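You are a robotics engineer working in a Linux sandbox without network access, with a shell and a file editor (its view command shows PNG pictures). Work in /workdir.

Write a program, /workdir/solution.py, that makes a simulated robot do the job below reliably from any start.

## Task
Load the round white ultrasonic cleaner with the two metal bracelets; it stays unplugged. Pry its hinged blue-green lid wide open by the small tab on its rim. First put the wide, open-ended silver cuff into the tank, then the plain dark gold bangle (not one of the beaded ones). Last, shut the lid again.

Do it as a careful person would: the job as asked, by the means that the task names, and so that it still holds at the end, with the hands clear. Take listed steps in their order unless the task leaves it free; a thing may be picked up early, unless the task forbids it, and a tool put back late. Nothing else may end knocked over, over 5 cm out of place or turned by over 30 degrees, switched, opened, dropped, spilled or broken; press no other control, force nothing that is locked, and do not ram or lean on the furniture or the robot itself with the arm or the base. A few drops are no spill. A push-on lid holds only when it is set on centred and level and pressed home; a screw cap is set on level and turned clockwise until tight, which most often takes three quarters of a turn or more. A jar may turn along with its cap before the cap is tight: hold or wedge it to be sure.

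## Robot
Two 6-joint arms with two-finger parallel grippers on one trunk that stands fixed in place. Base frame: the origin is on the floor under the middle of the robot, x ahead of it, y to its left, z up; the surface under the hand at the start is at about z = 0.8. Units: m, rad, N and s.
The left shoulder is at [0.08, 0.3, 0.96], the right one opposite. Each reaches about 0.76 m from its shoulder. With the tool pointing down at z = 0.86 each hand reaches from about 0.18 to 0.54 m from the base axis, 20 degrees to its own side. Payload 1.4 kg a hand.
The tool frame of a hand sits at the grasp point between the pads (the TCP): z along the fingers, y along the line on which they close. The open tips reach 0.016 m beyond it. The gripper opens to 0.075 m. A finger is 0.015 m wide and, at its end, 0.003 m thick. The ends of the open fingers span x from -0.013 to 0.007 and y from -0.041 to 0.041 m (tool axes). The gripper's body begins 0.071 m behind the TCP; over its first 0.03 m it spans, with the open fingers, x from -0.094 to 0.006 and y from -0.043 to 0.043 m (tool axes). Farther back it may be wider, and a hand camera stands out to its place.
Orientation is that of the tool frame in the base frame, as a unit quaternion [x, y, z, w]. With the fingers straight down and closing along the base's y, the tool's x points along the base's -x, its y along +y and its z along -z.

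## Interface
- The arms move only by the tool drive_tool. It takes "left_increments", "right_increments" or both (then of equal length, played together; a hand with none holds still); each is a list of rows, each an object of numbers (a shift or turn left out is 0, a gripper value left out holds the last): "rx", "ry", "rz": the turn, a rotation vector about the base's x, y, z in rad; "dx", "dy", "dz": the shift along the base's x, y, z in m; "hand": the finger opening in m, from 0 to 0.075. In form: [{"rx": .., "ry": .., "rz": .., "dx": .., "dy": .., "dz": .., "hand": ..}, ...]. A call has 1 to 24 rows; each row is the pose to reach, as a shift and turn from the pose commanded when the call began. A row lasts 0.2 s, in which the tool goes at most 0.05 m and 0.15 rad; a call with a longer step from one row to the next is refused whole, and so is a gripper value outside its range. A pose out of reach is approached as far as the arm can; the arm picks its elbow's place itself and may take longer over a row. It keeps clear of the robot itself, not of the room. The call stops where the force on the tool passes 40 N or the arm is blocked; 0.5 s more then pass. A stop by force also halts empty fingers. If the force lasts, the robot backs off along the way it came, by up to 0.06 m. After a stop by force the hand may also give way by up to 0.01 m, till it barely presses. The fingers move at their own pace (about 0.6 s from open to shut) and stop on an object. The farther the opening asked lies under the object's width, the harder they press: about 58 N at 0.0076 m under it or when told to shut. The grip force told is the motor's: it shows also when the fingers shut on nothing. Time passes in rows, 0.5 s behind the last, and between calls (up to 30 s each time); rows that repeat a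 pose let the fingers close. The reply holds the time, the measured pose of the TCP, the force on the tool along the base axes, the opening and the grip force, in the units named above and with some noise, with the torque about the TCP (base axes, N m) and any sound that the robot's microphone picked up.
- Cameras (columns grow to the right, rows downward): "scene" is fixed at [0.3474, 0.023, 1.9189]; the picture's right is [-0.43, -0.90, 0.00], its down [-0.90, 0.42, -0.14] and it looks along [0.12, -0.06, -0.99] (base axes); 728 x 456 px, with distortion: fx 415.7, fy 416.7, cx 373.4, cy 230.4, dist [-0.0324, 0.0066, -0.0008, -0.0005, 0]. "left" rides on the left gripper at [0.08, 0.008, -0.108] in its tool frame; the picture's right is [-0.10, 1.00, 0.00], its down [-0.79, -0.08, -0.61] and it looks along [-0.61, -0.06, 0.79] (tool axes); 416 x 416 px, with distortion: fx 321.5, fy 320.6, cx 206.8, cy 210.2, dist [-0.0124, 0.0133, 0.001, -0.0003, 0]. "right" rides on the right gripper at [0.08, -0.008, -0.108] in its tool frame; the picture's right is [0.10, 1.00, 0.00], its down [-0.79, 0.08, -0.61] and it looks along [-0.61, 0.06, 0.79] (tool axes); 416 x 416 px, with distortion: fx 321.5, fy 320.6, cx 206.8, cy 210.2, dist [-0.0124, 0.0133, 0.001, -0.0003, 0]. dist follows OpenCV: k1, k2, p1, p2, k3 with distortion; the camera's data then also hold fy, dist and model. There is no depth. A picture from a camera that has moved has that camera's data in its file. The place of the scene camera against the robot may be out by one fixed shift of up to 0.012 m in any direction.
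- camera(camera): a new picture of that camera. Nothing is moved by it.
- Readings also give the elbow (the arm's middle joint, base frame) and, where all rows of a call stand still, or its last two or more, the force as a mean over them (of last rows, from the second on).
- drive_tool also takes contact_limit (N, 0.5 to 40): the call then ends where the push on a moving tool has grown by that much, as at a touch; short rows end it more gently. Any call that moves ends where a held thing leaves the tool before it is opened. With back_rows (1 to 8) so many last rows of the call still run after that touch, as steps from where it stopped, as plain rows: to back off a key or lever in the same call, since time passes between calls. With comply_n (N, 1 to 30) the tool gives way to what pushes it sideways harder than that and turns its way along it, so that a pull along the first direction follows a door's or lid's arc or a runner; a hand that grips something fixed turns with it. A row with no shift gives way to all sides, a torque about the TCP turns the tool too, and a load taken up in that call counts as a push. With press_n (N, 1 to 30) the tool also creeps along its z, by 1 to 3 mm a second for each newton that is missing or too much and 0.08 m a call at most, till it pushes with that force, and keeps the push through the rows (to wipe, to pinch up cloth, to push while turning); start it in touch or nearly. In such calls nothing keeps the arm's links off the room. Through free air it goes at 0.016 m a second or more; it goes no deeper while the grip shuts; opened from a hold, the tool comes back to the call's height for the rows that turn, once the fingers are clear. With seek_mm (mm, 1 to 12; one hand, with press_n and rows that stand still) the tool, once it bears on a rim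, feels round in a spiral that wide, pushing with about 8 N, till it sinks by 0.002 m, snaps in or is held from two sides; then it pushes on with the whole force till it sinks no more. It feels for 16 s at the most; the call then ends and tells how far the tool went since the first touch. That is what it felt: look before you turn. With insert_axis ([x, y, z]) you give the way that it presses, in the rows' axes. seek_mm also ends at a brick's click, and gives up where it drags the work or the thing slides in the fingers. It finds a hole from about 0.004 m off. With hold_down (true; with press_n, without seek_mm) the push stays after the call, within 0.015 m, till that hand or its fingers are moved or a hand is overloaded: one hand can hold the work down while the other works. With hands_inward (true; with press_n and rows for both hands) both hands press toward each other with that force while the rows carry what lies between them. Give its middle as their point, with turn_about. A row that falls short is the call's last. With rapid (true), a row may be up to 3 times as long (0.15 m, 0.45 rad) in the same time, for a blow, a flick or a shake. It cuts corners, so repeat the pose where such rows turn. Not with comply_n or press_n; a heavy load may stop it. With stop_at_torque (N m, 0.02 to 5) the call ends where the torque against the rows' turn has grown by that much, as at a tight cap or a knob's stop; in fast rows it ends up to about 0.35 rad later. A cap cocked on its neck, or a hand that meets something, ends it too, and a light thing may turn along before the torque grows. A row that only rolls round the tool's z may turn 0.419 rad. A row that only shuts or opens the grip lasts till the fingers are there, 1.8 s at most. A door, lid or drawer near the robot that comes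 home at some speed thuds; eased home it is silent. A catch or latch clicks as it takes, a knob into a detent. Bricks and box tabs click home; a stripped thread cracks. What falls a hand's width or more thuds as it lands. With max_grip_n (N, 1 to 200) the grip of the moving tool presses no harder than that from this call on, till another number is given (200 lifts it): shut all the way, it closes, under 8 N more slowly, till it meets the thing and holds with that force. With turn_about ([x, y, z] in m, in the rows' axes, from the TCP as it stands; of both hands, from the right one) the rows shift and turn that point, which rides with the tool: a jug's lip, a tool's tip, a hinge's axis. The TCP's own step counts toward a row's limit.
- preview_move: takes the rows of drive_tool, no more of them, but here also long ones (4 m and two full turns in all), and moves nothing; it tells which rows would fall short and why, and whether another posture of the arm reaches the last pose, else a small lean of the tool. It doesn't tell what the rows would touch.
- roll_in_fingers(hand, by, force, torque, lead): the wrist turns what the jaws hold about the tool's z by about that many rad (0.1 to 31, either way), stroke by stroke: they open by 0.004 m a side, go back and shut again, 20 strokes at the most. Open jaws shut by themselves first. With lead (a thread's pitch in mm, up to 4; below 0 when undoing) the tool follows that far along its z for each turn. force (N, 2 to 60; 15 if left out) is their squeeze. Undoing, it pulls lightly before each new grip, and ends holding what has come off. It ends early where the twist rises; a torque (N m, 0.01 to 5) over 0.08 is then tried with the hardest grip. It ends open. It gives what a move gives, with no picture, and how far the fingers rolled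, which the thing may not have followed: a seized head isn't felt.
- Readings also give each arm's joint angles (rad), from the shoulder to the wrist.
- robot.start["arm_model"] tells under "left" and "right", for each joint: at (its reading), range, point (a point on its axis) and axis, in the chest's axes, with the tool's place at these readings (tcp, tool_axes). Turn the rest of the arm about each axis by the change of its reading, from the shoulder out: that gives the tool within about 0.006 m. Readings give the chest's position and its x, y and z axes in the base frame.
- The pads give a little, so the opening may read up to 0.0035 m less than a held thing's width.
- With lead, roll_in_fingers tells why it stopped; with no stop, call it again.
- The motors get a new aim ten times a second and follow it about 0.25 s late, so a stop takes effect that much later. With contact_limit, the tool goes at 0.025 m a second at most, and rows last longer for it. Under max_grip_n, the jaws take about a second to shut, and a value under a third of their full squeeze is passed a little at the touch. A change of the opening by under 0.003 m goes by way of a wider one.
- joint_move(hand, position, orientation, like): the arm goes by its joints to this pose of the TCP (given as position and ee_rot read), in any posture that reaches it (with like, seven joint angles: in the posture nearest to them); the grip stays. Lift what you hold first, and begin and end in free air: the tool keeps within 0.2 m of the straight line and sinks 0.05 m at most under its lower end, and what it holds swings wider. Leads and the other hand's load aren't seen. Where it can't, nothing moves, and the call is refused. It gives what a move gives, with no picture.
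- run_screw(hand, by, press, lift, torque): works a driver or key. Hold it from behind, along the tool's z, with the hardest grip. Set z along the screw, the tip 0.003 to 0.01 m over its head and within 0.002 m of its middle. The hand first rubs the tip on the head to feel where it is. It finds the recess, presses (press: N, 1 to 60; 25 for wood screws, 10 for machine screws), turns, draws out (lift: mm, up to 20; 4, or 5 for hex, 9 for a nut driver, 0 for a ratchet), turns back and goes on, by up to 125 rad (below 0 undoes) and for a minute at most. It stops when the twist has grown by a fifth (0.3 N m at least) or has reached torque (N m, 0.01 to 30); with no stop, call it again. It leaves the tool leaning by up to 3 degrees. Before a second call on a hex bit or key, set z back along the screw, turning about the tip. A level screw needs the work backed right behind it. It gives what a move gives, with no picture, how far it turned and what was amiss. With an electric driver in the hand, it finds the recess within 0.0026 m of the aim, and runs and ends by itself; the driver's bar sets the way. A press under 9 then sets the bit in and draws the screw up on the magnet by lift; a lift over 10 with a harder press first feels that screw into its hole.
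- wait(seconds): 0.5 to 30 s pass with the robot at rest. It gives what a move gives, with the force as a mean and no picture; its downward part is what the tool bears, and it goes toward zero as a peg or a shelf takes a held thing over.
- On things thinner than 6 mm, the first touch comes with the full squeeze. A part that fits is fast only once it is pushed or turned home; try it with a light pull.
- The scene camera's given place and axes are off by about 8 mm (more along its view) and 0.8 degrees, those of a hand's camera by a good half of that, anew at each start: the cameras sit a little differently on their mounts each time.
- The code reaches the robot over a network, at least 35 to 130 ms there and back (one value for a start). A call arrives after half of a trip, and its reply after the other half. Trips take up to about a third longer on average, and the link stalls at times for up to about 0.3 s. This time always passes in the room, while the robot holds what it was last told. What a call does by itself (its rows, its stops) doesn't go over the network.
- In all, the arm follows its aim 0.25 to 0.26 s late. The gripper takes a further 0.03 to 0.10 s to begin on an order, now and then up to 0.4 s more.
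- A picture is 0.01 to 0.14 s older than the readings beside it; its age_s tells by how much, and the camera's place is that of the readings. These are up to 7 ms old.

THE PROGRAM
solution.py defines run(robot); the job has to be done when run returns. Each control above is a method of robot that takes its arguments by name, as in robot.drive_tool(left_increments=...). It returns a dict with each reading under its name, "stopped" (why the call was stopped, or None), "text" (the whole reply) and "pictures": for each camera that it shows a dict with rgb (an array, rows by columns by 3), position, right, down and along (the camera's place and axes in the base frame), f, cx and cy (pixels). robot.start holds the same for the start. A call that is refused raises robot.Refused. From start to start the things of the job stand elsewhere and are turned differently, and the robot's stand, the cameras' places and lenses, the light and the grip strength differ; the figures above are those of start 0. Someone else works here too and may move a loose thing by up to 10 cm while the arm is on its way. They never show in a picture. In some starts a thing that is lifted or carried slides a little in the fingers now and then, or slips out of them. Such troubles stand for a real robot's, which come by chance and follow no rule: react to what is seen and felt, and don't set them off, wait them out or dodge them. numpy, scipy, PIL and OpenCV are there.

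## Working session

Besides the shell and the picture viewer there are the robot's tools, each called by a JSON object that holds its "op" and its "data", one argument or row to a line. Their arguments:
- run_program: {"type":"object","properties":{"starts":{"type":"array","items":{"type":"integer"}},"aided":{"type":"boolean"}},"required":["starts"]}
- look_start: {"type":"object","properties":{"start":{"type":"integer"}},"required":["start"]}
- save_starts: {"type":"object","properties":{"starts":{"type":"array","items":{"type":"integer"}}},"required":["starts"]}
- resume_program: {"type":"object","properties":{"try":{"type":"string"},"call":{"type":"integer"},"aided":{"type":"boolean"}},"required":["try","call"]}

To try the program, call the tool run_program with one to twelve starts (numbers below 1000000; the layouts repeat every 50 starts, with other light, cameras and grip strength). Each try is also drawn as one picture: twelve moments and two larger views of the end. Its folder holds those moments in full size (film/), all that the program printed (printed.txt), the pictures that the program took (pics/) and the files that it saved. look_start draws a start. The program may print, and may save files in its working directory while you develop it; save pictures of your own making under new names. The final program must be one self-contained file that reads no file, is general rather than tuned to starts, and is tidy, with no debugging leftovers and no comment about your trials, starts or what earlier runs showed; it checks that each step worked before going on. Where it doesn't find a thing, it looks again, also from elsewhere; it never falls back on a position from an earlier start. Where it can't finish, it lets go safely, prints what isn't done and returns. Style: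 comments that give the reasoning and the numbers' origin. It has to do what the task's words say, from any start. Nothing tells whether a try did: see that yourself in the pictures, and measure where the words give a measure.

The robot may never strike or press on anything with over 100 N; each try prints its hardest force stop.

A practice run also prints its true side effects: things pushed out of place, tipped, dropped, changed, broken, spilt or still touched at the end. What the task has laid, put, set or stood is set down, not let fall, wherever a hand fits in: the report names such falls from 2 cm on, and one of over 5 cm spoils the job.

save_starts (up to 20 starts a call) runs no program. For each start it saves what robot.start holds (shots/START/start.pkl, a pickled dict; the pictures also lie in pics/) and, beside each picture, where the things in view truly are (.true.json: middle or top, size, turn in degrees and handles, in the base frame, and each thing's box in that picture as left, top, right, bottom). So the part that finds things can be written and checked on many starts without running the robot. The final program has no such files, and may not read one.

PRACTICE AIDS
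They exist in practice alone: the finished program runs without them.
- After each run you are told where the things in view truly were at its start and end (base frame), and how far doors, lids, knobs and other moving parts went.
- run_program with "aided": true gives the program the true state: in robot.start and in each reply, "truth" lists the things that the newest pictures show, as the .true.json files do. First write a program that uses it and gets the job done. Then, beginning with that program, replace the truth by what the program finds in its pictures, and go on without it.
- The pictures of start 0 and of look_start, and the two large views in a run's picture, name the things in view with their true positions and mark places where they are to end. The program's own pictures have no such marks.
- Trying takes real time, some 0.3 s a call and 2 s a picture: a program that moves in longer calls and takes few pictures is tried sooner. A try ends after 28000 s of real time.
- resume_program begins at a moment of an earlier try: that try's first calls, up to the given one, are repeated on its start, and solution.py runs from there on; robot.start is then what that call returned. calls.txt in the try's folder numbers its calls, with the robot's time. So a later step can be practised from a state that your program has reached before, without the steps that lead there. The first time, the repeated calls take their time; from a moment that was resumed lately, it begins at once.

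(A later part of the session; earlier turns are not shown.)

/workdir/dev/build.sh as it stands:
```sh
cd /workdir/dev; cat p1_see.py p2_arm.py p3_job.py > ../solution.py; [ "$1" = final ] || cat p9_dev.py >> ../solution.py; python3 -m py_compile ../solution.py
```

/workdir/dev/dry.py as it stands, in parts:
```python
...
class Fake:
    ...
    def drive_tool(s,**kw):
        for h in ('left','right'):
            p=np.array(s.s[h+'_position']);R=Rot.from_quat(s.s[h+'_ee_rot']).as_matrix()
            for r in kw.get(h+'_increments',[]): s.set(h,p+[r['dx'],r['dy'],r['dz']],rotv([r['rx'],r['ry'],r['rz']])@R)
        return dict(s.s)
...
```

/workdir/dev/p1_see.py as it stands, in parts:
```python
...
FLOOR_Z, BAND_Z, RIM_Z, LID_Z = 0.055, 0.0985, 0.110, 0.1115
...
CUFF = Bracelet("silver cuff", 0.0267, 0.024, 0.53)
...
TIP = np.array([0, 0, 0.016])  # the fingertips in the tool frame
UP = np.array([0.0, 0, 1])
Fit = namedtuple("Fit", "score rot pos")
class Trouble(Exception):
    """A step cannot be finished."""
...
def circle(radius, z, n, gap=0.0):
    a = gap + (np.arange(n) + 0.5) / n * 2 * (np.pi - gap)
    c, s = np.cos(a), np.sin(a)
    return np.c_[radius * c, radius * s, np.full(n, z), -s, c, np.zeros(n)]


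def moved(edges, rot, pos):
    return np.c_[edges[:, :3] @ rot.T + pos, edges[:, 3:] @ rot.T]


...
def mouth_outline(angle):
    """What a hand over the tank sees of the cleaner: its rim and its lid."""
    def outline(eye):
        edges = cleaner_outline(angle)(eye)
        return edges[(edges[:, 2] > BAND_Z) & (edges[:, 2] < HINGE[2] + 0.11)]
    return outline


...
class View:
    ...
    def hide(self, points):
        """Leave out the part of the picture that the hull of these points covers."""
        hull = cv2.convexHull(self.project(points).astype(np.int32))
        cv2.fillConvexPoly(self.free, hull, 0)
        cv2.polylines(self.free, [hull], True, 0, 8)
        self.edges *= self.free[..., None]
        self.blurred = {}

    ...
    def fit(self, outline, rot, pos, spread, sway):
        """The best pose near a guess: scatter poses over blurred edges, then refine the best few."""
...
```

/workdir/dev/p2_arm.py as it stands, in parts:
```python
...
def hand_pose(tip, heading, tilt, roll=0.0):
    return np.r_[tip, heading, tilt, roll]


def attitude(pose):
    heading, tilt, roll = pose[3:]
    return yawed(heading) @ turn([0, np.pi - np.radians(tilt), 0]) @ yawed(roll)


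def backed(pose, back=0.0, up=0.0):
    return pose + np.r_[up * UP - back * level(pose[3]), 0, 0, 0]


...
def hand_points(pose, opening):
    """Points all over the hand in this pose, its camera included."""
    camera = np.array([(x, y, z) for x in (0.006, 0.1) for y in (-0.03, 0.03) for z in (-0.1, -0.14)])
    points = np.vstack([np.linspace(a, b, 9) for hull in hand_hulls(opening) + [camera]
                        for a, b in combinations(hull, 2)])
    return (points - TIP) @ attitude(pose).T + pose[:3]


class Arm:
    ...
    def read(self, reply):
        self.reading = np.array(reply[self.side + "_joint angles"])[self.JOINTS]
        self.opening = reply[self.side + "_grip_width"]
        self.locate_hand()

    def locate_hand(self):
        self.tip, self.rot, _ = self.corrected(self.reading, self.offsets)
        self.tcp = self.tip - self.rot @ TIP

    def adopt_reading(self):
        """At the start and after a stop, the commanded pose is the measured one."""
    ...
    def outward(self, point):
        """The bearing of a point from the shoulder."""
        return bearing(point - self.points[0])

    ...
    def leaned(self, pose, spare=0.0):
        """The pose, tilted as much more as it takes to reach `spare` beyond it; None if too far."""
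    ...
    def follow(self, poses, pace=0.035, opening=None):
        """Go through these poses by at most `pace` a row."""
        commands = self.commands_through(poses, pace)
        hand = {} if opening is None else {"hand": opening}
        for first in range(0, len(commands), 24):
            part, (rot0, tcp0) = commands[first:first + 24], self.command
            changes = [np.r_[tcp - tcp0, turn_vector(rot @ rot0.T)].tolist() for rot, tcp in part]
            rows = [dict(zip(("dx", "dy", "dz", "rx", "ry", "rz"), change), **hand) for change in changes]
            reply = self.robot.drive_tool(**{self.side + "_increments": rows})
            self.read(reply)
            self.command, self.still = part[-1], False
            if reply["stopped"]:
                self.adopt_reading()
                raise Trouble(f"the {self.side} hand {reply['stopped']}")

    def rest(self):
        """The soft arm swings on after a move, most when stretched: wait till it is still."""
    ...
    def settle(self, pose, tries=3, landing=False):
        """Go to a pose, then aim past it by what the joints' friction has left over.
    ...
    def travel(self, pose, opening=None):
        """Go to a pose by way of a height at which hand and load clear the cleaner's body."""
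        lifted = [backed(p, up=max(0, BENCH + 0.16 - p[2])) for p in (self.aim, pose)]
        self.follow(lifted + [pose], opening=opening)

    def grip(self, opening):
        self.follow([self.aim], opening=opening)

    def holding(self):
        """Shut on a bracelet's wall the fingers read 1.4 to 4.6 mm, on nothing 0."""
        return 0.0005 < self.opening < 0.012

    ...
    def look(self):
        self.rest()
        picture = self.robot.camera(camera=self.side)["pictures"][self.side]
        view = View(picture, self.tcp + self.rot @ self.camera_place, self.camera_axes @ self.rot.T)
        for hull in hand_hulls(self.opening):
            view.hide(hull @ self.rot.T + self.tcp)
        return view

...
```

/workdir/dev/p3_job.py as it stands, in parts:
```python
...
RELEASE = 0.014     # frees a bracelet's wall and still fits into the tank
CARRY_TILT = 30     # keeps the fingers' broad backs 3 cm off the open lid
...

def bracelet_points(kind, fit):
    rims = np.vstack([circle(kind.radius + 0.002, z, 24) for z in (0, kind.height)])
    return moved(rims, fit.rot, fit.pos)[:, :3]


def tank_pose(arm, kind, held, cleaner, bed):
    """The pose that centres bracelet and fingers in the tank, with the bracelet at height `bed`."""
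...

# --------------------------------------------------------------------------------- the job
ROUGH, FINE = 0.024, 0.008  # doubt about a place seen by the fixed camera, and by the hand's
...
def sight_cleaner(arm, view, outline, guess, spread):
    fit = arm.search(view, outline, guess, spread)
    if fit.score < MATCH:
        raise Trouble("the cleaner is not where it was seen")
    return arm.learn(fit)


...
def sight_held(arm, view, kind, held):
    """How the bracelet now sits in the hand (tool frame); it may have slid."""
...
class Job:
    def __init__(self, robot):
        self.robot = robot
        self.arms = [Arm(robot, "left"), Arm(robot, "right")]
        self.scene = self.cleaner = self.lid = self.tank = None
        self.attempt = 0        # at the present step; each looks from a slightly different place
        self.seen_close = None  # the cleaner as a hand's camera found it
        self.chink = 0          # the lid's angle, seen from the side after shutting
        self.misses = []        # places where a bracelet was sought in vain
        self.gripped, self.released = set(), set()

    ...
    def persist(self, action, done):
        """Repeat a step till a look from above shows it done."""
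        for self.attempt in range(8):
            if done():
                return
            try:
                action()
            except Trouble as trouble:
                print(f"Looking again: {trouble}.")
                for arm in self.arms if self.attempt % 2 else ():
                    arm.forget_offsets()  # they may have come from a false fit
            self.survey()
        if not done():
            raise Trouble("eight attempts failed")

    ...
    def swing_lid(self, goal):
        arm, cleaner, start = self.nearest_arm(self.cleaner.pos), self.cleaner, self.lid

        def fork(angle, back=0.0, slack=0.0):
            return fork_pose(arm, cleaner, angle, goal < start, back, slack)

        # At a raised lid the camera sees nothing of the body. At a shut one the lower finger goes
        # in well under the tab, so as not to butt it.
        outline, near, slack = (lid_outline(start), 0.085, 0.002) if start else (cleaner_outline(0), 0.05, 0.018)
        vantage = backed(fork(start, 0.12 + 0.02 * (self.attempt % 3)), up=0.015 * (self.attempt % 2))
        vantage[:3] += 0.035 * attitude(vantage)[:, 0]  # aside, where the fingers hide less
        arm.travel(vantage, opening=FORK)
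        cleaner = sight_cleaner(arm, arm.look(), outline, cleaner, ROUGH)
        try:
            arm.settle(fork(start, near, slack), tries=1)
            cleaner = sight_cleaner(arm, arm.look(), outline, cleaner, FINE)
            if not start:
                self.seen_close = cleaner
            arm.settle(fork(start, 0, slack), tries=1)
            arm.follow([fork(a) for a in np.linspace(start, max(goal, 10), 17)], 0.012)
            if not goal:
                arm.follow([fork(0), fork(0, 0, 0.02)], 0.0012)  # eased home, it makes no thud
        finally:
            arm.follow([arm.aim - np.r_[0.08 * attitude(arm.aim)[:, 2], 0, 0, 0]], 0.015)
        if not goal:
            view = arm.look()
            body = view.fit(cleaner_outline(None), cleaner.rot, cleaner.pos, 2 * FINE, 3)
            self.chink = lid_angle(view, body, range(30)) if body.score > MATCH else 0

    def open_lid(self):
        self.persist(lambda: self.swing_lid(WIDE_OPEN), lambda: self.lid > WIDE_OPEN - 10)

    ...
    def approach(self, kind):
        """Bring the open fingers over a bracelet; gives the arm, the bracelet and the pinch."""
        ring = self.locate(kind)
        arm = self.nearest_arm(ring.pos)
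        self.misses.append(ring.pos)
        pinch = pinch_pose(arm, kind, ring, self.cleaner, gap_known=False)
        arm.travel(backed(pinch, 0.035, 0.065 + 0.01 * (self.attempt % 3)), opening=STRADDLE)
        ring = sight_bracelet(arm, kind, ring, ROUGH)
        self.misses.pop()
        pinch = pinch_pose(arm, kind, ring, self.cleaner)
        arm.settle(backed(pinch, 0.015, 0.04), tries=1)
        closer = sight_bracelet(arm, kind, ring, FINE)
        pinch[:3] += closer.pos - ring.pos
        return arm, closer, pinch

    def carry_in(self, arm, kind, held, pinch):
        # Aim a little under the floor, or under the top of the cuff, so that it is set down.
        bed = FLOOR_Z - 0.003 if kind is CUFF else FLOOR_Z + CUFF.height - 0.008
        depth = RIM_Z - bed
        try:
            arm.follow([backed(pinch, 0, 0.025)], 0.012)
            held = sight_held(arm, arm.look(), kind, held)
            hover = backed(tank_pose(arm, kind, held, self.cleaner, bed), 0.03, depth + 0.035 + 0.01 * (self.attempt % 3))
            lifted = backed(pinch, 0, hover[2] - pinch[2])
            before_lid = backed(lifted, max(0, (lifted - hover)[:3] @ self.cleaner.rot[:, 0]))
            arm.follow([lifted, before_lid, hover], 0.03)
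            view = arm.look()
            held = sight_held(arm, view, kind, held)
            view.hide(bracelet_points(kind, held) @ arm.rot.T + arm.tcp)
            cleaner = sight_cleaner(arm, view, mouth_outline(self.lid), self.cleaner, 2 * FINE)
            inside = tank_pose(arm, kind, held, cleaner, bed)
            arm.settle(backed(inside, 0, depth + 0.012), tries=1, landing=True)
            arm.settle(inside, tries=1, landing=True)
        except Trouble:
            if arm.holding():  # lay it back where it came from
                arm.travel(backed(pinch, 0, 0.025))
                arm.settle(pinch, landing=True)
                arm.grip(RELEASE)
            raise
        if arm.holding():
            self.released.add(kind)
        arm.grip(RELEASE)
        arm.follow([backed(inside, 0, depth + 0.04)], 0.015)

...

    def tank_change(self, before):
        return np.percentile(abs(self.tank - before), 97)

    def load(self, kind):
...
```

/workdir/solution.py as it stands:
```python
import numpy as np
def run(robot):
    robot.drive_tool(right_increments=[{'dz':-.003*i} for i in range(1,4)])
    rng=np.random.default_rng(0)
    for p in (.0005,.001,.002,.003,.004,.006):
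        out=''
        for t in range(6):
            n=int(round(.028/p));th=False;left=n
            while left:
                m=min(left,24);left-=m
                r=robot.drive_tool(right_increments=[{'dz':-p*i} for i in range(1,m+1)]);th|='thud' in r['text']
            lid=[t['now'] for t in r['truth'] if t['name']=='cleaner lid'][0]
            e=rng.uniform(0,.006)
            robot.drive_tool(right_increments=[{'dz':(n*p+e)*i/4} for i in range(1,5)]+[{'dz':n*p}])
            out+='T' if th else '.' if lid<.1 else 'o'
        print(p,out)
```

```bash
cd /workdir/dev; python3 - <<'E'
def rep(old,new):
    global a
    assert a.count(old)==1,old
    a=a.replace(old,new)
a=open('p2_arm.py').read()
rep('''            reply = self.robot.drive_tool(**{self.side + "_increments": rows})
            self.read(reply)
            self.command, self.still = part[-1], False
            if reply["stopped"]:
                self.adopt_reading()
                raise Trouble(f"the {self.side} hand {reply['stopped']}")
''','''            reply = self.robot.drive_tool(**{self.side + "_increments": rows})
            self.command, self.still = part[-1], False
            self.read(reply)
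''')
rep('''        self.locate_hand()

    def locate_hand''','''        self.locate_hand()
        if reply.get("stopped"):
            self.adopt_reading()
            raise Trouble(reply["stopped"])

    def locate_hand''')
open('p2_arm.py','w').write(a)
a=open('p3_job.py').read()
rep("arm.follow([fork(0), fork(0, 0, 0.02)], 0.0012)  # eased home, it makes no thud","arm.follow([fork(0), fork(0, 0, 0.018)], 0.0022)  # eased home")
i=a.index("    def carry_in(");j=a.index("    def tank_change(")
a=a[:i]+'''    def carry_in(self, arm, kind, held):
        """Take the bracelet over the tank from wherever it is, aim there and set it down."""
        # Aim a little under the floor, or under the top of the cuff, so that it comes to bear.
        bed = FLOOR_Z - 0.003 if kind is CUFF else FLOOR_Z + CUFF.height - 0.008
        depth = RIM_Z - bed
        hover = backed(tank_pose(arm, kind, held, self.cleaner, bed), 0.03, depth + 0.04 + self.aside)
        lifted = backed(arm.aim, up=hover[2] - arm.aim[2])
        before_lid = backed(lifted, max(0, (lifted - hover)[:3] @ self.cleaner.rot[:, 0]))
        arm.follow([lifted, before_lid, hover], 0.03)
        view = arm.look()
        held = sight_held(arm, view, kind, held)
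        view.hide(bracelet_points(kind, held) @ arm.rot.T + arm.tcp)
        cleaner = sight_cleaner(arm, view, mouth_outline(self.lid), self.cleaner, 2 * FINE)
        inside = tank_pose(arm, kind, held, cleaner, bed)
        arm.settle(backed(inside, up=depth + 0.012), tries=1, landing=True)
        arm.settle(inside, tries=1, landing=True)
        if arm.holding():
            self.released.add(kind)
        arm.grip(RELEASE)
        arm.follow([backed(inside, up=depth + 0.04)], 0.015)

    def transfer(self, kind):
        self.open_lid()  # does nothing unless the lid has sunk meanwhile
        arm, ring, pinch = self.approach(kind)
        arm.follow([backed(pinch, up=0.028)], 0.012)
        arm.settle(pinch, landing=True)
        arm.rest()
        held = Fit(0, arm.rot.T @ ring.rot, arm.rot.T @ (ring.pos - arm.tcp))
        try:
            arm.grip(0)
            arm.follow([backed(pinch, up=0.025)], 0.012)
            held = sight_held(arm, arm.look(), kind, held)
            self.gripped.add(kind)
            try:
                self.carry_in(arm, kind, held)
            except Trouble as trouble:
                if not arm.holding():
                    raise
                print(f"Aiming again: {trouble}.")
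                self.carry_in(arm, kind, held)
        finally:
            if arm.holding():  # lay it back where it came from
                arm.travel(backed(pinch, up=0.025))
                arm.settle(pinch, landing=True)
                arm.grip(RELEASE)

'''+a[j:]
rep('''        for self.attempt in range(8):
            if done():
                return
''','''        for attempt in range(8):
            if done():
                return
            self.aside = 0.012 * (attempt % 3)
''')
rep("if self.attempt % 2 else","if attempt % 2 else")
rep("self.attempt = 0        # at the present step; each looks from a slightly different place","self.aside = 0          # a new attempt looks from a slightly different place")
rep("backed(fork(start, 0.12 + 0.02 * (self.attempt % 3)), up=0.015 * (self.attempt % 2))","backed(fork(start, 0.12), self.aside, self.aside)")
rep("0.065 + 0.01 * (self.attempt % 3)","0.065 + self.aside")
open('p3_job.py','w').write(a)
E
sh build.sh
```

```text
(no output)
```

{"op": "run_program", "data": {
  "starts": [4,21,22,23,24,25,26,27,28,29],
  "aided": true
}}

```text
start 4: the program ran to its end; ended at 172 s after 87 calls; force stops 0; side effects: none; picture: runs/020_start4/film.png
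truly, at the start (base frame, m): cleaner lid middle [0.559, 0.0, 0.916], turned to -0.0 degrees (shut 0.0, open 100.0); silver cuff middle [0.408, -0.134, 0.812], turned -49.0 degrees; gold bangle middle [0.554, 0.22, 0.806], turned 99.0 degrees; plain brass bar middle [0.645, 0.38, 0.803], turned -90.0 degrees; flower brooch middle [0.672, 0.195, 0.81], turned -90.0 degrees; cleaner start key middle [0.459, 0.0, 0.854], slid to -0.0 (shut 0.0, open 0.002); repair tray middle [0.7, 0.2, 0.807], turned -90.0 degrees; ultrasonic cleaner middle [0.543, 0.0, 0.855], turned -90.0 degrees; flower glass bead middle [0.744, -0.296, 0.808], turned 18.0 degrees; foil glass bead middle [0.747, -0.282, 0.809], turned -98.0 degrees; flat oval glass bead middle [0.755, -0.325, 0.807], turned -38.0 degrees; sponge middle [0.69, 0.52, 0.816]; heart bead middle [0.756, -0.269, 0.806], turned -82.0 degrees; bronze coin bead middle [0.764, -0.285, 0.806], turned -115.0 degrees; faceted crystal bead middle [0.771, -0.329, 0.809], turned -100.0 degrees; packet of two rings middle [0.786, -0.411, 0.817], turned -138.0 degrees
truly, at the end (base frame, m): cleaner lid middle [0.559, 0.0, 0.916], turned to -0.0 degrees (shut 0.0, open 100.0); silver cuff middle [0.58, -0.002, 0.867], turned -65.0 degrees; cleaner tank top [0.56, 0.0, 0.855], turned -90.0 degrees; gold bangle middle [0.564, -0.011, 0.873], turned 78.0 degrees
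truly, parts that move: cleaner lid turns from 0 (shut) to 100 (open) degrees: -0 at the start, -0 to 95.1 on the way, -0 at the end; cleaner start key slides from 0 (shut) to 2 (open) mm: -0 at the start, -0 to -0 on the way, -0 at the end
L0 L95 L95 t0.101 L95 t0.210 !! 81 ['heard: thud']
L0 Both bracelets are in the tank and the lid is shut.

start 21: the program ran to its end; ended at 160 s after 86 calls; force stops 0; side effects: none; picture: runs/020_start21/film.png
truly, at the start (base frame, m): cleaner lid middle [0.509, 0.0, 0.916], turned to -0.0 degrees (shut 0.0, open 100.0); silver cuff middle [0.435, -0.249, 0.812], turned -74.0 degrees; gold bangle middle [0.441, 0.185, 0.806], turned -31.0 degrees; plain brass bar middle [0.595, 0.38, 0.803], turned -90.0 degrees; flower brooch middle [0.622, 0.195, 0.81], turned -90.0 degrees; repair tray middle [0.65, 0.2, 0.807], turned -90.0 degrees; cleaner start key middle [0.409, 0.0, 0.854], slid to -0.0 (shut 0.0, open 0.002); flower glass bead middle [0.694, -0.296, 0.808], turned 18.0 degrees; foil glass bead middle [0.697, -0.282, 0.809], turned -98.0 degrees; ultrasonic cleaner middle [0.493, 0.0, 0.855], turned -90.0 degrees; flat oval glass bead middle [0.705, -0.325, 0.807], turned -38.0 degrees; heart bead middle [0.706, -0.269, 0.806], turned -82.0 degrees; bronze coin bead middle [0.714, -0.285, 0.806], turned -115.0 degrees; faceted crystal bead middle [0.721, -0.329, 0.809], turned -100.0 degrees; sponge middle [0.64, 0.52, 0.816]; packet of two rings middle [0.736, -0.411, 0.817], turned -138.0 degrees
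truly, at the end (base frame, m): cleaner lid middle [0.509, 0.0, 0.916], turned to -0.0 degrees (shut 0.0, open 100.0); silver cuff middle [0.527, -0.001, 0.867], turned -47.0 degrees; cleaner tank top [0.51, 0.0, 0.855], turned -90.0 degrees; gold bangle middle [0.516, -0.013, 0.873], turned -45.0 degrees
truly, parts that move: cleaner lid turns from 0 (shut) to 100 (open) degrees: -0 at the start, -0 to 95.8 on the way, -0 at the end; cleaner start key slides from 0 (shut) to 2 (open) mm: -0 at the start, -0 to -0 on the way, -0 at the end
L0 L96 L96 t0.067 L96 t0.251 L0 Both bracelets are in the tank and the lid is shut.

start 22: the program ran to its end; ended at 178 s after 99 calls; force stops 1, the hardest at 40 N; side effects: none; picture: runs/020_start22/film.png
truly, at the start (base frame, m): cleaner lid middle [0.559, 0.0, 0.916], turned to -0.0 degrees (shut 0.0, open 100.0); silver cuff middle [0.584, -0.239, 0.812], turned 106.0 degrees; gold bangle middle [0.557, 0.279, 0.806], turned 4.0 degrees; plain brass bar middle [0.645, 0.38, 0.803], turned -90.0 degrees; flower brooch middle [0.672, 0.195, 0.81], turned -90.0 degrees; cleaner start key middle [0.459, 0.0, 0.854], slid to -0.0 (shut 0.0, open 0.002); repair tray middle [0.7, 0.2, 0.807], turned -90.0 degrees; ultrasonic cleaner middle [0.543, 0.0, 0.855], turned -90.0 degrees; flower glass bead middle [0.744, -0.296, 0.808], turned 18.0 degrees; foil glass bead middle [0.747, -0.282, 0.809], turned -98.0 degrees; flat oval glass bead middle [0.755, -0.325, 0.807], turned -38.0 degrees; heart bead middle [0.756, -0.269, 0.806], turned -82.0 degrees; sponge middle [0.69, 0.52, 0.816]; bronze coin bead middle [0.764, -0.285, 0.806], turned -115.0 degrees; small heart bead middle [0.767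, -0.299, 0.809], turned -20.0 degrees; faceted crystal bead middle [0.771, -0.329, 0.809], turned -100.0 degrees
truly, at the end (base frame, m): cleaner lid middle [0.559, 0.0, 0.916], turned to -0.0 degrees (shut 0.0, open 100.0)
truly, parts that move: cleaner lid turns from 0 (shut) to 100 (open) degrees: -0 at the start, -0 to 95.5 on the way, -0 at the end; cleaner start key slides from 0 (shut) to 2 (open) mm: -0 at the start, -0 to -0 on the way, -0 at the end
L0 L96 !! 38 ['stopped (right hand): the force on the tool passed its limit at 40 N (the readings are from after the stop); the commanded pose is now the measured 
Aiming again: stopped (right hand): the force on the tool passed its limit at 40 N (the readings are from after the stop); the commanded pose is now the measured one.
L96 t0.099 L96 t0.206 L0 Both bracelets are in the tank and the lid is shut.

start 23: the program ran to its end; ended at 172 s after 87 calls; force stops 0; side effects: none; picture: runs/020_start23/film.png
truly, at the start (base frame, m): cleaner lid middle [0.609, 0.05, 0.916], turned to -0.0 degrees (shut 0.0, open 100.0); silver cuff middle [0.504, -0.206, 0.812], turned -23.0 degrees; gold bangle middle [0.442, 0.202, 0.806], turned 152.0 degrees; cleaner start key middle [0.509, 0.05, 0.854], slid to -0.0 (shut 0.0, open 0.002); ultrasonic cleaner middle [0.593, 0.05, 0.855], turned -90.0 degrees; plain brass bar middle [0.695, 0.43, 0.803], turned -90.0 degrees; flower brooch middle [0.722, 0.245, 0.81], turned -90.0 degrees; repair tray middle [0.75, 0.25, 0.807], turned -90.0 degrees; flower glass bead middle [0.794, -0.246, 0.808], turned 18.0 degrees; flat oval glass bead middle [0.805, -0.275, 0.807], turned -38.0 degrees; bronze coin bead middle [0.814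, -0.235, 0.806], turned -115.0 degrees; faceted crystal bead middle [0.821, -0.279, 0.809], turned -100.0 degrees; sponge middle [0.74, 0.57, 0.816]; ultrasonic cleaner cord middle [0.771, 0.067, 0.818]; packet of two rings middle [0.836, -0.361, 0.817], turned -138.0 degrees
truly, at the end (base frame, m): cleaner lid middle [0.609, 0.049, 0.916], turned to -0.0 degrees (shut 0.0, open 100.0)
truly, parts that move: cleaner lid turns from 0 (shut) to 100 (open) degrees: -0 at the start, -0 to 95.2 on the way, -0 at the end; cleaner start key slides from 0 (shut) to 2 (open) mm: -0 at the start, -0 to -0 on the way, -0 at the end
L0 L95 L95 t0.098 L95 t0.176 L0 Both bracelets are in the tank and the lid is shut.

start 24: the program ran to its end; ended at 168 s after 86 calls; force stops 0; side effects: none; picture: runs/020_start24/film.png
truly, at the start (base frame, m): cleaner lid middle [0.609, -0.05, 0.916], turned to -0.0 degrees (shut 0.0, open 100.0); silver cuff middle [0.528, -0.259, 0.812], turned -42.0 degrees; gold bangle middle [0.506, 0.091, 0.806], turned 47.0 degrees; plain brass bar middle [0.695, 0.33, 0.803], turned -90.0 degrees; ultrasonic cleaner middle [0.593, -0.05, 0.855], turned -90.0 degrees; flower brooch middle [0.722, 0.145, 0.81], turned -90.0 degrees; sponge middle [0.74, 0.47, 0.816]; repair tray middle [0.75, 0.15, 0.807], turned -90.0 degrees
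truly, at the end (base frame, m): cleaner lid middle [0.609, -0.05, 0.916], turned to -0.0 degrees (shut 0.0, open 100.0); silver cuff middle [0.632, -0.058, 0.867], turned -27.0 degrees; gold bangle middle [0.62, -0.065, 0.879], turned 46.0 degrees
truly, parts that move: cleaner lid turns from 0 (shut) to 100 (open) degrees: -0 at the start, -0 to 96.4 on the way, -0 at the end; cleaner start key slides from 0 (shut) to 2 (open) mm: -0 at the start, -0 to -0 on the way, -0 at the end
L0 L96 L96 t0.081 L96 t0.295 L0 Both bracelets are in the tank and the lid is shut.

start 25: the program ran to its end; ended at 182 s after 93 calls; force stops 0; side effects: none; picture: runs/020_start25/film.png
truly, at the start (base frame, m): cleaner lid middle [0.609, -0.05, 0.916], turned to -0.0 degrees (shut 0.0, open 100.0); silver cuff middle [0.581, -0.331, 0.812], turned -60.0 degrees; gold bangle middle [0.603, 0.146, 0.806], turned 37.0 degrees; cleaner start key middle [0.509, -0.05, 0.854], slid to -0.0 (shut 0.0, open 0.002); plain brass bar middle [0.695, 0.33, 0.803], turned -90.0 degrees; ultrasonic cleaner middle [0.593, -0.05, 0.855], turned -90.0 degrees; flower brooch middle [0.722, 0.145, 0.81], turned -90.0 degrees; sponge middle [0.74, 0.47, 0.816]; repair tray middle [0.75, 0.15, 0.807], turned -90.0 degrees; flower glass bead middle [0.794, -0.346, 0.808], turned 18.0 degrees; foil glass bead middle [0.797, -0.332, 0.809], turned -98.0 degrees; flat oval glass bead middle [0.805, -0.375, 0.807], turned -38.0 degrees; bronze coin bead middle [0.814, -0.335, 0.806], turned -115.0 degrees; faceted crystal bead middle [0.821, -0.379, 0.809], turned -100.0 degrees
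truly, at the end (base frame, m): cleaner lid middle [0.609, -0.05, 0.916], turned to -0.0 degrees (shut 0.0, open 100.0); silver cuff middle [0.63, -0.063, 0.867], turned -41.0 degrees; gold bangle middle [0.618, -0.066, 0.879], turned 26.0 degrees
truly, parts that move: cleaner lid turns from 0 (shut) to 100 (open) degrees: -0 at the start, -0 to 95.2 on the way, -0 at the end; cleaner start key slides from 0 (shut) to 2 (open) mm: -0 at the start, -0 to -0 on the way, -0 at the end
L0 L95 Looking again: the silver cuff is not where it was seen.
L95 L95 t0.109 L95 t0.190 L0 Both bracelets are in the tank and the lid is shut.

start 26: the program ran to its end; ended at 161 s after 85 calls; force stops 0; side effects: none; picture: runs/020_start26/film.png
truly, at the start (base frame, m): cleaner lid middle [0.559, -0.05, 0.916], turned to -0.0 degrees (shut 0.0, open 100.0); silver cuff middle [0.416, -0.256, 0.812], turned 28.0 degrees; gold bangle middle [0.456, 0.179, 0.806], turned 172.0 degrees; cleaner start key middle [0.459, -0.05, 0.854], slid to -0.0 (shut 0.0, open 0.002); plain brass bar middle [0.645, 0.33, 0.803], turned -90.0 degrees; ultrasonic cleaner middle [0.543, -0.05, 0.855], turned -90.0 degrees; flower brooch middle [0.672, 0.145, 0.81], turned -90.0 degrees; repair tray middle [0.7, 0.15, 0.807], turned -90.0 degrees; flower glass bead middle [0.744, -0.346, 0.808], turned 18.0 degrees; foil glass bead middle [0.747, -0.332, 0.809], turned -98.0 degrees; heart bead middle [0.756, -0.319, 0.806], turned -82.0 degrees; flat oval glass bead middle [0.755, -0.375, 0.807], turned -38.0 degrees; bronze coin bead middle [0.764, -0.335, 0.806], turned -115.0 degrees; small heart bead middle [0.767, -0.349, 0.809], turned -20.0 degrees; faceted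 crystal bead middle [0.771, -0.379, 0.809], turned -100.0 degrees; water jug middle [0.82, 0.33, 0.872], turned 0.0 degrees
truly, at the end (base frame, m): cleaner lid middle [0.559, -0.05, 0.916], turned to -0.0 degrees (shut 0.0, open 100.0); silver cuff middle [0.566, -0.032, 0.867], turned 50.0 degrees; gold bangle middle [0.557, -0.057, 0.876], turned 158.0 degrees
truly, parts that move: cleaner lid turns from 0 (shut) to 100 (open) degrees: -0 at the start, -0 to 96.4 on the way, -0 at the end; cleaner start key slides from 0 (shut) to 2 (open) mm: -0 at the start, -0 to -0 on the way, -0 at the end
L0 L96 L96 t0.072 L96 t0.241 L0 Both bracelets are in the tank and the lid is shut.

start 27: the program ran to its end; ended at 166 s after 88 calls; force stops 0; side effects: none; picture: runs/020_start27/film.png
truly, at the start (base frame, m): cleaner lid middle [0.559, -0.05, 0.916], turned to -0.0 degrees (shut 0.0, open 100.0); silver cuff middle [0.422, -0.247, 0.812], turned 127.0 degrees; gold bangle middle [0.495, 0.125, 0.806], turned 1.0 degrees; cleaner start key middle [0.459, -0.05, 0.854], slid to -0.0 (shut 0.0, open 0.002); plain brass bar middle [0.645, 0.33, 0.803], turned -90.0 degrees; ultrasonic cleaner middle [0.543, -0.05, 0.855], turned -90.0 degrees; flower brooch middle [0.672, 0.145, 0.81], turned -90.0 degrees; sponge middle [0.69, 0.47, 0.816]; repair tray middle [0.7, 0.15, 0.807], turned -90.0 degrees; flower glass bead middle [0.744, -0.346, 0.808], turned 18.0 degrees; foil glass bead middle [0.747, -0.332, 0.809], turned -98.0 degrees; heart bead middle [0.756, -0.319, 0.806], turned -82.0 degrees; flat oval glass bead middle [0.755, -0.375, 0.807], turned -38.0 degrees; bronze coin bead middle [0.764, -0.335, 0.806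], turned -115.0 degrees; small heart bead middle [0.767, -0.349, 0.809], turned -20.0 degrees; faceted crystal bead middle [0.771, -0.379, 0.809], turned -100.0 degrees
truly, at the end (base frame, m): cleaner lid middle [0.559, -0.05, 0.916], turned to -0.0 degrees (shut 0.0, open 100.0); silver cuff middle [0.567, -0.028, 0.867], turned 147.0 degrees; cleaner tank top [0.56, -0.05, 0.855], turned -90.0 degrees; gold bangle middle [0.559, -0.061, 0.876], turned -14.0 degrees
truly, parts that move: cleaner lid turns from 0 (shut) to 100 (open) degrees: -0 at the start, -0 to 95.9 on the way, -0 at the end; cleaner start key slides from 0 (shut) to 2 (open) mm: -0 at the start, -0 to -0 on the way, -0 at the end
L0 L96 L96 t0.064 L96 t0.280 !! 82 ['heard: thud']
L0 Both bracelets are in the tank and the lid is shut.

start 28: the program ran to its end; ended at 170 s after 85 calls; force stops 0; side effects: none; picture: runs/020_start28/film.png
truly, at the start (base frame, m): cleaner lid middle [0.559, 0.0, 0.916], turned to -0.0 degrees (shut 0.0, open 100.0); silver cuff middle [0.545, -0.19, 0.812], turned 7.0 degrees; gold bangle middle [0.385, 0.068, 0.806], turned 86.0 degrees; plain brass bar middle [0.645, 0.38, 0.803], turned -90.0 degrees; flower brooch middle [0.672, 0.195, 0.81], turned -90.0 degrees; cleaner start key middle [0.459, 0.0, 0.854], slid to -0.0 (shut 0.0, open 0.002); repair tray middle [0.7, 0.2, 0.807], turned -90.0 degrees; ultrasonic cleaner middle [0.543, 0.0, 0.855], turned -90.0 degrees; flower glass bead middle [0.744, -0.296, 0.808], turned 18.0 degrees; foil glass bead middle [0.747, -0.282, 0.809], turned -98.0 degrees; flat oval glass bead middle [0.755, -0.325, 0.807], turned -38.0 degrees; sponge middle [0.69, 0.52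, 0.816]; bronze coin bead middle [0.764, -0.285, 0.806], turned -115.0 degrees; faceted crystal bead middle [0.771, -0.329, 0.809], turned -100.0 degrees; packet of two rings middle [0.786, -0.411, 0.817], turned -138.0 degrees; water jug middle [0.82, 0.38, 0.872], turned 0.0 degrees
truly, at the end (base frame, m): cleaner lid middle [0.559, 0.0, 0.916], turned to -0.0 degrees (shut 0.0, open 100.0); silver cuff middle [0.577, -0.009, 0.867], turned 11.0 degrees; cleaner tank top [0.56, 0.0, 0.855], turned -90.0 degrees; gold bangle middle [0.574, 0.002, 0.876], turned 83.0 degrees
truly, parts that move: cleaner lid turns from 0 (shut) to 100 (open) degrees: -0 at the start, -0 to 95 on the way, -0 at the end; cleaner start key slides from 0 (shut) to 2 (open) mm: -0 at the start, -0 to -0 on the way, -0 at the end
L0 L94 L94 t0.100 L94 t0.236 !! 79 ['heard: thud']
L0 Both bracelets are in the tank and the lid is shut.

start 29: the program ran to its end; ended at 168 s after 87 calls; force stops 0; side effects: none; picture: runs/020_start29/film.png
truly, at the start (base frame, m): cleaner lid middle [0.609, -0.05, 0.916], turned to -0.0 degrees (shut 0.0, open 100.0); silver cuff middle [0.452, -0.223, 0.812], turned -82.0 degrees; gold bangle middle [0.575, 0.087, 0.806], turned -112.0 degrees; ultrasonic cleaner middle [0.593, -0.05, 0.855], turned -90.0 degrees; flower brooch middle [0.722, 0.145, 0.81], turned -90.0 degrees; repair tray middle [0.75, 0.15, 0.807], turned -90.0 degrees; flower glass bead middle [0.794, -0.346, 0.808], turned 18.0 degrees; foil glass bead middle [0.797, -0.332, 0.809], turned -98.0 degrees; heart bead middle [0.806, -0.319, 0.806], turned -82.0 degrees; flat oval glass bead middle [0.805, -0.375, 0.807], turned -38.0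 degrees; bronze coin bead middle [0.814, -0.335, 0.806], turned -115.0 degrees; small heart bead middle [0.817, -0.349, 0.809], turned -20.0 degrees; faceted crystal bead middle [0.821, -0.379, 0.809], turned -100.0 degrees
truly, at the end (base frame, m): cleaner lid middle [0.609, -0.05, 0.916], turned to -0.0 degrees (shut 0.0, open 100.0); silver cuff middle [0.636, -0.059, 0.867], turned -75.0 degrees; gold bangle middle [0.618, -0.067, 0.873], turned -124.0 degrees
truly, parts that move: cleaner lid turns from 0 (shut) to 100 (open) degrees: -0 at the start, -0 to 94.5 on the way, -0 at the end; cleaner start key slides from 0 (shut) to 2 (open) mm: -0 at the start, -0 to -0 on the way, -0 at the end
L0 L93 L93 t0.074 L93 t0.289 !! 82 ['heard: thud']
L0 Both bracelets are in the tank and the lid is shut.
```

```bash
cd /workdir/dev; cat > audit.py <<'E'
import pickle,glob,sys,re,numpy as np
np.set_printoptions(precision=0,suppress=True,linewidth=200)
for f in sorted(sum((glob.glob(f'/workdir/runs/{a}/log.pkl') for a in sys.argv[1:]),[])):
    L=pickle.load(open(f,'rb'));T={};T0={};w={'left':1,'right':1};ev=[]
    for i,(n,k,r) in enumerate(L):
        P=dict(T)
        for t in r.get('truth',[]): T[t['name']]=t;T0.setdefault(t['name'],t)
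        for h in w:
            if h+'_grip_width' in r:
                x=r[h+'_grip_width']
                if (x<.01)!=(w[h]<.01) and T:
                    b=min(('silver cuff','gold bangle'),key=lambda b:np.linalg.norm(np.array(P[b]['centre'])-r[h+'_position']))
                    d=(np.array(T[b]['centre'])-P[b]['centre'])*1000
                    ev.append(f"{b[0]}{'G' if x<.01 else 'R'}{np.hypot(*d[:2]):.0f}/{d[2]:.0f}/t{P[b]['tilt'] if x>.01 else T[b]['tilt']}")
                w[h]=x
    tr=open(f.replace('log.pkl','trace.txt')).read()
    sc={}
    for m in re.finditer(r'FIT \d+ (\w+) .*\n\s+learn .* (\S+)\n',tr): sc.setdefault(m[1],[]).append(float(m[2]))
    dz=min(float(m[1].split()[2]) for m in re.finditer(r'(?:err|rest) \[(.*?)\]',tr))
    offs={m[1]:m[2].split()[3::2] for m in re.finditer(r'learn (\w) \[(.*?)\]',tr)}
    s=''
    if T:
        c=np.array(T['cleaner lid']['pivot'])-[.085,0,.115]
        s=' '.join(str(((np.array(T[b]['centre'])-c)*1000).round().astype(int)) for b in('silver cuff','gold bangle'))+' mv%.0f'%(1000*np.linalg.norm(np.array(T['cleaner lid']['pivot'])-T0['cleaner lid']['pivot']))
    print(f.split('start')[1][:-8],s,*ev,'dz',dz,*[f'{k[0]}{min(v)}' for k,v in sc.items()],*[k+','.join(v) for k,v in offs.items()])
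E
python3 audit.py '020_*'; grep -v -e FIT -e "cam " ../runs/020_start22/trace.txt | grep -B9 -A8 '!!' | cut -c1-130 | sed 's/  */ /g'
```

```text
21 [18 -1 67] [  7 -13  73] mv0 sG1/2/t5 sR1/-4/t8 gG2/4/t7 sR1/0/t0 dz -5.0 c0.84 b0.9 m1.18 l1.16 r1.8,3.6 l-5.5,0.3
22 [ 7 21 67] [-1 -8 76] mv0 sG3/4/t9 sR3/-5/t10 gG4/4/t6 gR3/-12/t8 dz -8.0 c0.75 b0.95 m1.1 l1.15 l1.5,2.1 r4.8,0.5
23 [35 -1 67] [  7 -17  76] mv1 sG4/3/t6 sR14/-49/t32 gG4/4/t7 gR4/-16/t15 dz -11.0 c0.82 b0.93 m1.11 l1.14 l1.5,-0.8 r0.7,-1.8
24 [23 -8 67] [ 11 -15  79] mv0 sG2/2/t4 sR0/-4/t8 gG2/1/t1 gR3/-14/t22 dz -8.0 c0.77 b0.93 m1.11 l1.14 r3.1,-5.8 l-2.,0.6
25 [ 21 -13  67] [  9 -16  79] mv0 sG5/1/t2 sR1/-2/t5 gG4/3/t4 gR3/-16/t22 dz -13.0 c0.85 b0.86 m1.1 l1.18 r2.4,1. l-0.9,2.1
26 [ 7 18 67] [-2 -7 76] mv0 sG2/1/t3 sR1/-2/t4 gG5/4/t6 sR0/0/t0 dz -9.0 c0.88 b1.05 m1.07 l1.24 r1.7,-2.6 l-1.9,0.5
27 [ 8 22 67] [  0 -11  76] mv0 sG1/2/t3 sR1/-2/t5 gG1/4/t7 gR8/-17/t17 dz -6.0 c0.9 b0.99 m1.13 l1.17 r-2.4,-1.9 l0.9,-3.7
28 [18 -9 67] [15  2 76] mv0 sG4/2/t5 sR1/-2/t5 gG3/3/t5 gR1/-15/t12 dz -12.0 c0.88 b0.98 m1.19 l1.18 r-0.2,-0.4 l3.2,1.2
29 [27 -9 67] [  9 -17  73] mv0 sG3/1/t3 sR0/-4/t9 gG0/3/t5 gR4/-22/t23 dz -15.0 c0.86 b0.89 m1.12 l1.14 r-2.6,0.3 l-1.2,-2.6
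4 [21 -2 67] [  5 -11  73] mv0 sG4/2/t4 sR1/-3/t7 gG2/2/t2 gR3/-15/t6 dz -29.0 c0.81 b0.9 m1.17 l1.16 l6.3,1.3 r-2.1,-1.
 rest [-2. 1. -0.]
 rest [-2. 1. -0.]
r aim [ 0.54 -0.319 0.806] [ 1. 30. 0.] err [-2. 1. -1.] w 0.003 | lid 95.5 s[0.532, -0.293, 0.816]112.0/9 
r aim [ 0.54 -0.319 0.831] [ 1. 30. 0.] err [-2. 0. -4.] w 0.003 | lid 95.5 s[0.531, -0.293, 0.837]112.0/9 
 rest [-2. 0. -4.]
r aim [ 0.551 -0.017 0.956] [31. 30. 0.] err [-0. 1. -3.] w 0.0026 | lid 95.5 s[0.531, 0.0, 0.954]141.0/9 
 rest [-2. 0. -5.]
 learn r [ 0. 0. 0. 4.8 -0. 0.3] [0.5625 0.005 0.8011] -0.4 1.17
r aim [0.581 0.003 0.93 ] [31. 32. 0.] err [5. 2. 7.] w 0.0026 | lid 95.5 s[0.546, 0.008, 0.899]141.0/7 
 !! 38 ['stopped (right hand): the force on the tool passed its limit at 40 N (the readings are from after the stop); the comman
r aim [ 0.551 -0.017 0.956] [31. 30. 0.] err [ 0. -1. 0.] w 0.0026 | lid 95.5 s[0.539, 0.003, 0.98]141.0/11 
 rest [ 1. -0. -3.]
 learn r [ 0. 0.1 0. 4.8 -0.1 0.5] [0.5654 0.0033 0.8032] -0.7 1.17
r aim [0.584 0.002 0.931] [31. 33. 0.] err [ 5. 2. 19.] w 0.0026 | lid 95.5 s[0.563, 0.016, 0.947]141.0/13 
 rest [ 4. 1. 16.]
r aim [0.58 0.001 0.919] [31. 33. 0.] err [0. 1. 0.] w 0.0026 | lid 95.5 s[0.562, 0.016, 0.923]141.0/11 
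r aim [0.584 0.002 0.861] [31. 30. 0.] err [ 2. 0. 10.] w 0.0026 | lid 95.5 s[0.566, 0.018, 0.877]141.0/10 
 rest [ 1. -0. 10.]
```

```bash
cd /workdir; grep -v -e "cam " runs/020_start23/trace.txt | sed -n '30,56p' | cut -c1-130 | sed 's/  */ /g'; grep -v -e "cam " -e FIT runs/020_start29/trace.txt | grep -A9 'learn l.*0.61' | cut -c1-140 | sed 's/  */ /g' | head -10; python3 - <<'E'
import pickle
L=pickle.load(open('/workdir/runs/020_start23/log.pkl','rb'))
for i in range(32,44):
    n,k,r=L[i]
    g=[(t['centre'],t['tilt']) for t in r.get('truth',[]) if t['name']=='silver cuff']
    if n!='camera': print(i,n,r.get('time_s'),r.get('right_position'),r.get('right_force'),r.get('right_moment'),g)
E
```

```text
r aim [ 0.54 -0.169 0.846] [12. 30. 0.] err [ 0. -1. 1.] w 0.0399 | lid 95.0 
 rest [ 0. -1. 1.]
 rest [ 0. -1. 1.]
 FIT 11 bracelet 0.91 [2.7 2.4 1. ] [ 0.6 -0. -0. ]
 FIT 12 bracelet 0.39 [11.6 1.6 1.9] [-0.6 3.2 0. ]
 learn r [ 0. 0. 0. 0.9 0.1 -1.4] [ 0.5592 -0.1904 0.7996] -20.2 1.11
r aim [ 0.557 -0.164 0.835] [12. 30. 0.] err [ 0. -1. 0.] w 0.0399 | lid 95.0 
r aim [ 0.557 -0.164 0.807] [12. 30. 0.] err [-1. -1. -0.] w 0.0399 | lid 95.0 
 rest [-1. -1. -0.]
 rest [-1. -1. -0.]
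r aim [ 0.557 -0.164 0.807] [12. 30. 0.] err [-1. -1. -1.] w 0.0036 | lid 95.0 s[0.556, -0.191, 0.815]-30.0/6 
r aim [ 0.557 -0.164 0.832] [12. 30. 0.] err [-2. -1. -6.] w 0.0036 | lid 95.0 s[0.555, -0.191, 0.834]-29.0/6 
 rest [-2. -1. -6.]
 FIT 13 bracelet 1.23 [-2.1 -1.7 2.9] [-4.5 -3.1 -8.8]
r aim [0.617 0.056 0.964] [33. 50. 0.] err [-0. -1. -1.] w 0.0036 | lid 95.0 s[0.622, 0.03, 0.969]-12.0/22 
 rest [-1. -0. -1.]
 FIT 14 bracelet 1.08 [-1.5 -0.8 0.7] [-0.9 0.8 -0.9]
 FIT 15 mouth 1.11 [ 0.9 1.5 -1.4] [0.6 0.8 0. ]
 learn r [ 0. -0. -0. 0.7 0.1 -1.8] [0.6118 0.0513 0.7996] 0.1 1.11
r aim [0.646 0.073 0.935] [32. 55. 0.] err [-3. -1. -7.] w 0.0036 | lid 95.0 s[0.648, 0.048, 0.933]-13.0/26 
 rest [-2. -1. -6.]
r aim [0.646 0.073 0.865] [32. 51. 0.] err [ 4. 9. 44.] w 0.0036 | lid 95.0 u[0.593, 0.049, 0.855]-90.0/0 s[0.653, 0.059, 0.916
 rest [ 4. 9. 44.]
r aim [0.643 0.066 0.853] [32. 51. 0.] err [ 8. 16. 56.] w 0.0036 | lid 95.0 u[0.593, 0.049, 0.855]-89.0/0 s[0.654, 0.059, 0.916
r aim [0.643 0.066 0.853] [32. 51. 0.] err [ 2. 7. 24.] w 0.0137 | lid 95.1 u[0.594, 0.049, 0.855]-89.0/0 s[0.643, 0.051, 0.867
r aim [0.646 0.073 0.963] [32. 57. 0.] err [ 0. -1. -3.] w 0.0137 | lid 95.1 s[0.643, 0.05, 0.867]-1.0/0 
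r aim [ 0.2 -0.5 0.97] [-55. 0. 0.] err [-1. 0. -1.] w 0.0137 | lid 95.1 
 learn l [ 0. 0.1 0. -1.2 0.2 -2.6] [ 0.6116 -0.055 0.8007] 0.7 1.12
l aim [ 0.632 -0.049 0.934] [-33. 51. 0.] err [-0. 1. -1.] w 0.0042 | lid 94.5 g[0.612, -0.068, 0.935]-124.0/23
 rest [-2. 1. -4.]
l aim [ 0.632 -0.049 0.883] [-33. 48. 0.] err [ 2. -2. 7.] w 0.0041 | lid 94.5 s[0.635, -0.06, 0.867]-74.0/0 g[0.616, -0.07, 0.895]-1
 rest [ 3. -1. 7.]
l aim [ 0.63 -0.048 0.877] [-33. 48. 0.] err [ 5. -2. 14.] w 0.0041 | lid 94.5 s[0.636, -0.06, 0.867]-74.0/0 g[0.616, -0.07, 0.895]-1
l aim [ 0.63 -0.048 0.877] [-33. 48. 0.] err [ 4. -2. 10.] w 0.014 | lid 94.5 s[0.636, -0.059, 0.867]-75.0/0 g[0.618, -0.067, 0.873]-
l aim [ 0.632 -0.049 0.962] [-33. 53. 0.] err [-0. 1. -0.] w 0.014 | lid 94.5 
l aim [0.2 0.5 0.97] [55. 0. 0.] err [-0. -1. -2.] w 0.014 | lid 94.5 
 survey 93 0.8255181888210346 [ 0.61093209 -0.05229808 0.8 ]
32 wait 67.2 [0.6042, 0.0505, 0.9764] [-6.3, -4.0, -2.7] [0.04, 0.01, 0.01] [([0.622, 0.03, 0.969], 22)]
34 drive_tool 70.4 [0.6309, 0.0661, 0.9409] [-5.1, -2.7, 0.1] [-0.03, 0.03, 0.0] [([0.648, 0.048, 0.933], 26)]
35 wait 71.5 [0.6313, 0.0664, 0.9413] [0.1, 0.6, 1.3] [-0.02, 0.07, -0.02] [([0.648, 0.048, 0.933], 26)]
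36 drive_tool 73.4 [0.6365, 0.076, 0.9196] [-9.3, -4.5, 6.7] [-0.13, -0.04, -0.18] [([0.653, 0.059, 0.916], 29)]
37 wait 74.5 [0.6366, 0.076, 0.9198] [-8.1, -4.7, 6.1] [-0.17, -0.06, -0.18] [([0.654, 0.059, 0.916], 29)]
38 drive_tool 76.9 [0.6371, 0.0758, 0.9193] [0.2, 3.6, 8.9] [-0.28, -0.13, -0.36] [([0.654, 0.059, 0.916], 32)]
39 drive_tool 77.9 [0.6331, 0.067, 0.8889] [-4.3, -1.4, 1.0] [0.05, -0.05, -0.03] [([0.643, 0.051, 0.867], 0)]
40 drive_tool 81.1 [0.6325, 0.0662, 0.9714] [10.8, 7.4, 0.1] [-0.1, 0.07, 0.01] [([0.643, 0.05, 0.867], 0)]
41 drive_tool 86.5 [0.1996, -0.503, 0.9846] [-1.9, 2.4, -1.8] [-0.06, -0.02, -0.06] [([0.643, 0.05, 0.867], 0)]
43 drive_tool 91.7 [0.1997, -0.5032, 0.9847] [-2.0, 2.5, -1.2] [-0.03, 0.0, -0.05] [([0.643, 0.05, 0.867], 0)]
```

```bash
cd /workdir/dev; python3 - <<'E'
def rep(old,new):
    global a
    assert a.count(old)==1,old
    a=a.replace(old,new)
a=open('p3_job.py').read()
i=a.index("def bracelet_points(");j=a.index("# --------------------------------------------------------------------------------- the job")
a=a[:i]+'''def bracelet_points(kind, fit, margin):
    rims = np.vstack([circle(kind.radius + margin, z, 24) for z in (0, kind.height)])
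    return moved(rims, fit.rot, fit.pos)[:, :3]


def tank_pose(arm, kind, held, cleaner, height):
    """The bracelet at that height, and it and what is sunk of the fingers centred in the tank."""
    middle = cleaner.pos + height * UP
    pose = arm.leaned(hand_pose(middle + 0.015 * UP, arm.outward(middle), CARRY_TILT), 0.018)
    if pose is None:
        raise Trouble("the tank is out of reach")
    # The bracelet gets the wider berth: it could catch on the rim, where a finger would slide off.
    ring, berth = ((bracelet_points(kind, held, margin) - TIP) @ attitude(pose).T for margin in (0, 0.008))
    lowest = min(ring[:, 2].min(), 0)
    hand = hand_points(pose, RELEASE) - pose[:3]
    sunk = (np.linalg.norm(hand, axis=1) < 0.073) & (hand[:, 2] - lowest + height < RIM_Z + 0.005)
    centre = cv2.minEnclosingCircle(1000 * np.vstack([berth, hand[sunk]])[:, :2].astype("f4"))[0]
    pose[:3] = middle - np.r_[np.array(centre) / 1000, lowest]
    return pose


'''+a[j:]
i=a.index("    def carry_in(");j=a.index("    def transfer(")
a=a[:i]+'''    def carry_in(self, arm, kind, held):
        """Take the bracelet over the tank from wherever it is, aim there and set it down."""
        hover = backed(tank_pose(arm, kind, held, self.cleaner, RIM_Z + 0.04 + self.aside), 0.012)
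        lifted = backed(arm.aim, up=hover[2] - arm.aim[2])
        before_lid = backed(lifted, max(0, (lifted - hover)[:3] @ self.cleaner.rot[:, 0]))
        arm.follow([lifted, before_lid, hover], 0.03)
        view = arm.look()
        held = sight_held(arm, view, kind, held)
        view.hide(bracelet_points(kind, held, 0.002) @ arm.rot.T + arm.tcp)
        cleaner = sight_cleaner(arm, view, mouth_outline(self.lid), self.cleaner, 2 * FINE)
        # Aim a little under the floor, or under the top of the cuff, so that it comes to bear.
        bed = FLOOR_Z - 0.003 if kind is CUFF else FLOOR_Z + CUFF.height - 0.008
        over, entered, down = (tank_pose(arm, kind, held, cleaner, height)
                               for height in (RIM_Z + 0.02, RIM_Z - 0.02, bed))
        arm.follow([over, entered], 0.012)
        arm.settle(down, tries=1, landing=True)
        if arm.tip[2] > down[2] + 0.018:
            raise Trouble(f"the {kind.name} does not go down into the tank")
        if arm.holding():
            self.released.add(kind)
        arm.grip(RELEASE)
        arm.follow([backed(down, up=0.035), hover], 0.015)

'''+a[j:]
open('p3_job.py','w').write(a)
E
sh build.sh
```

```text
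(no output)
```

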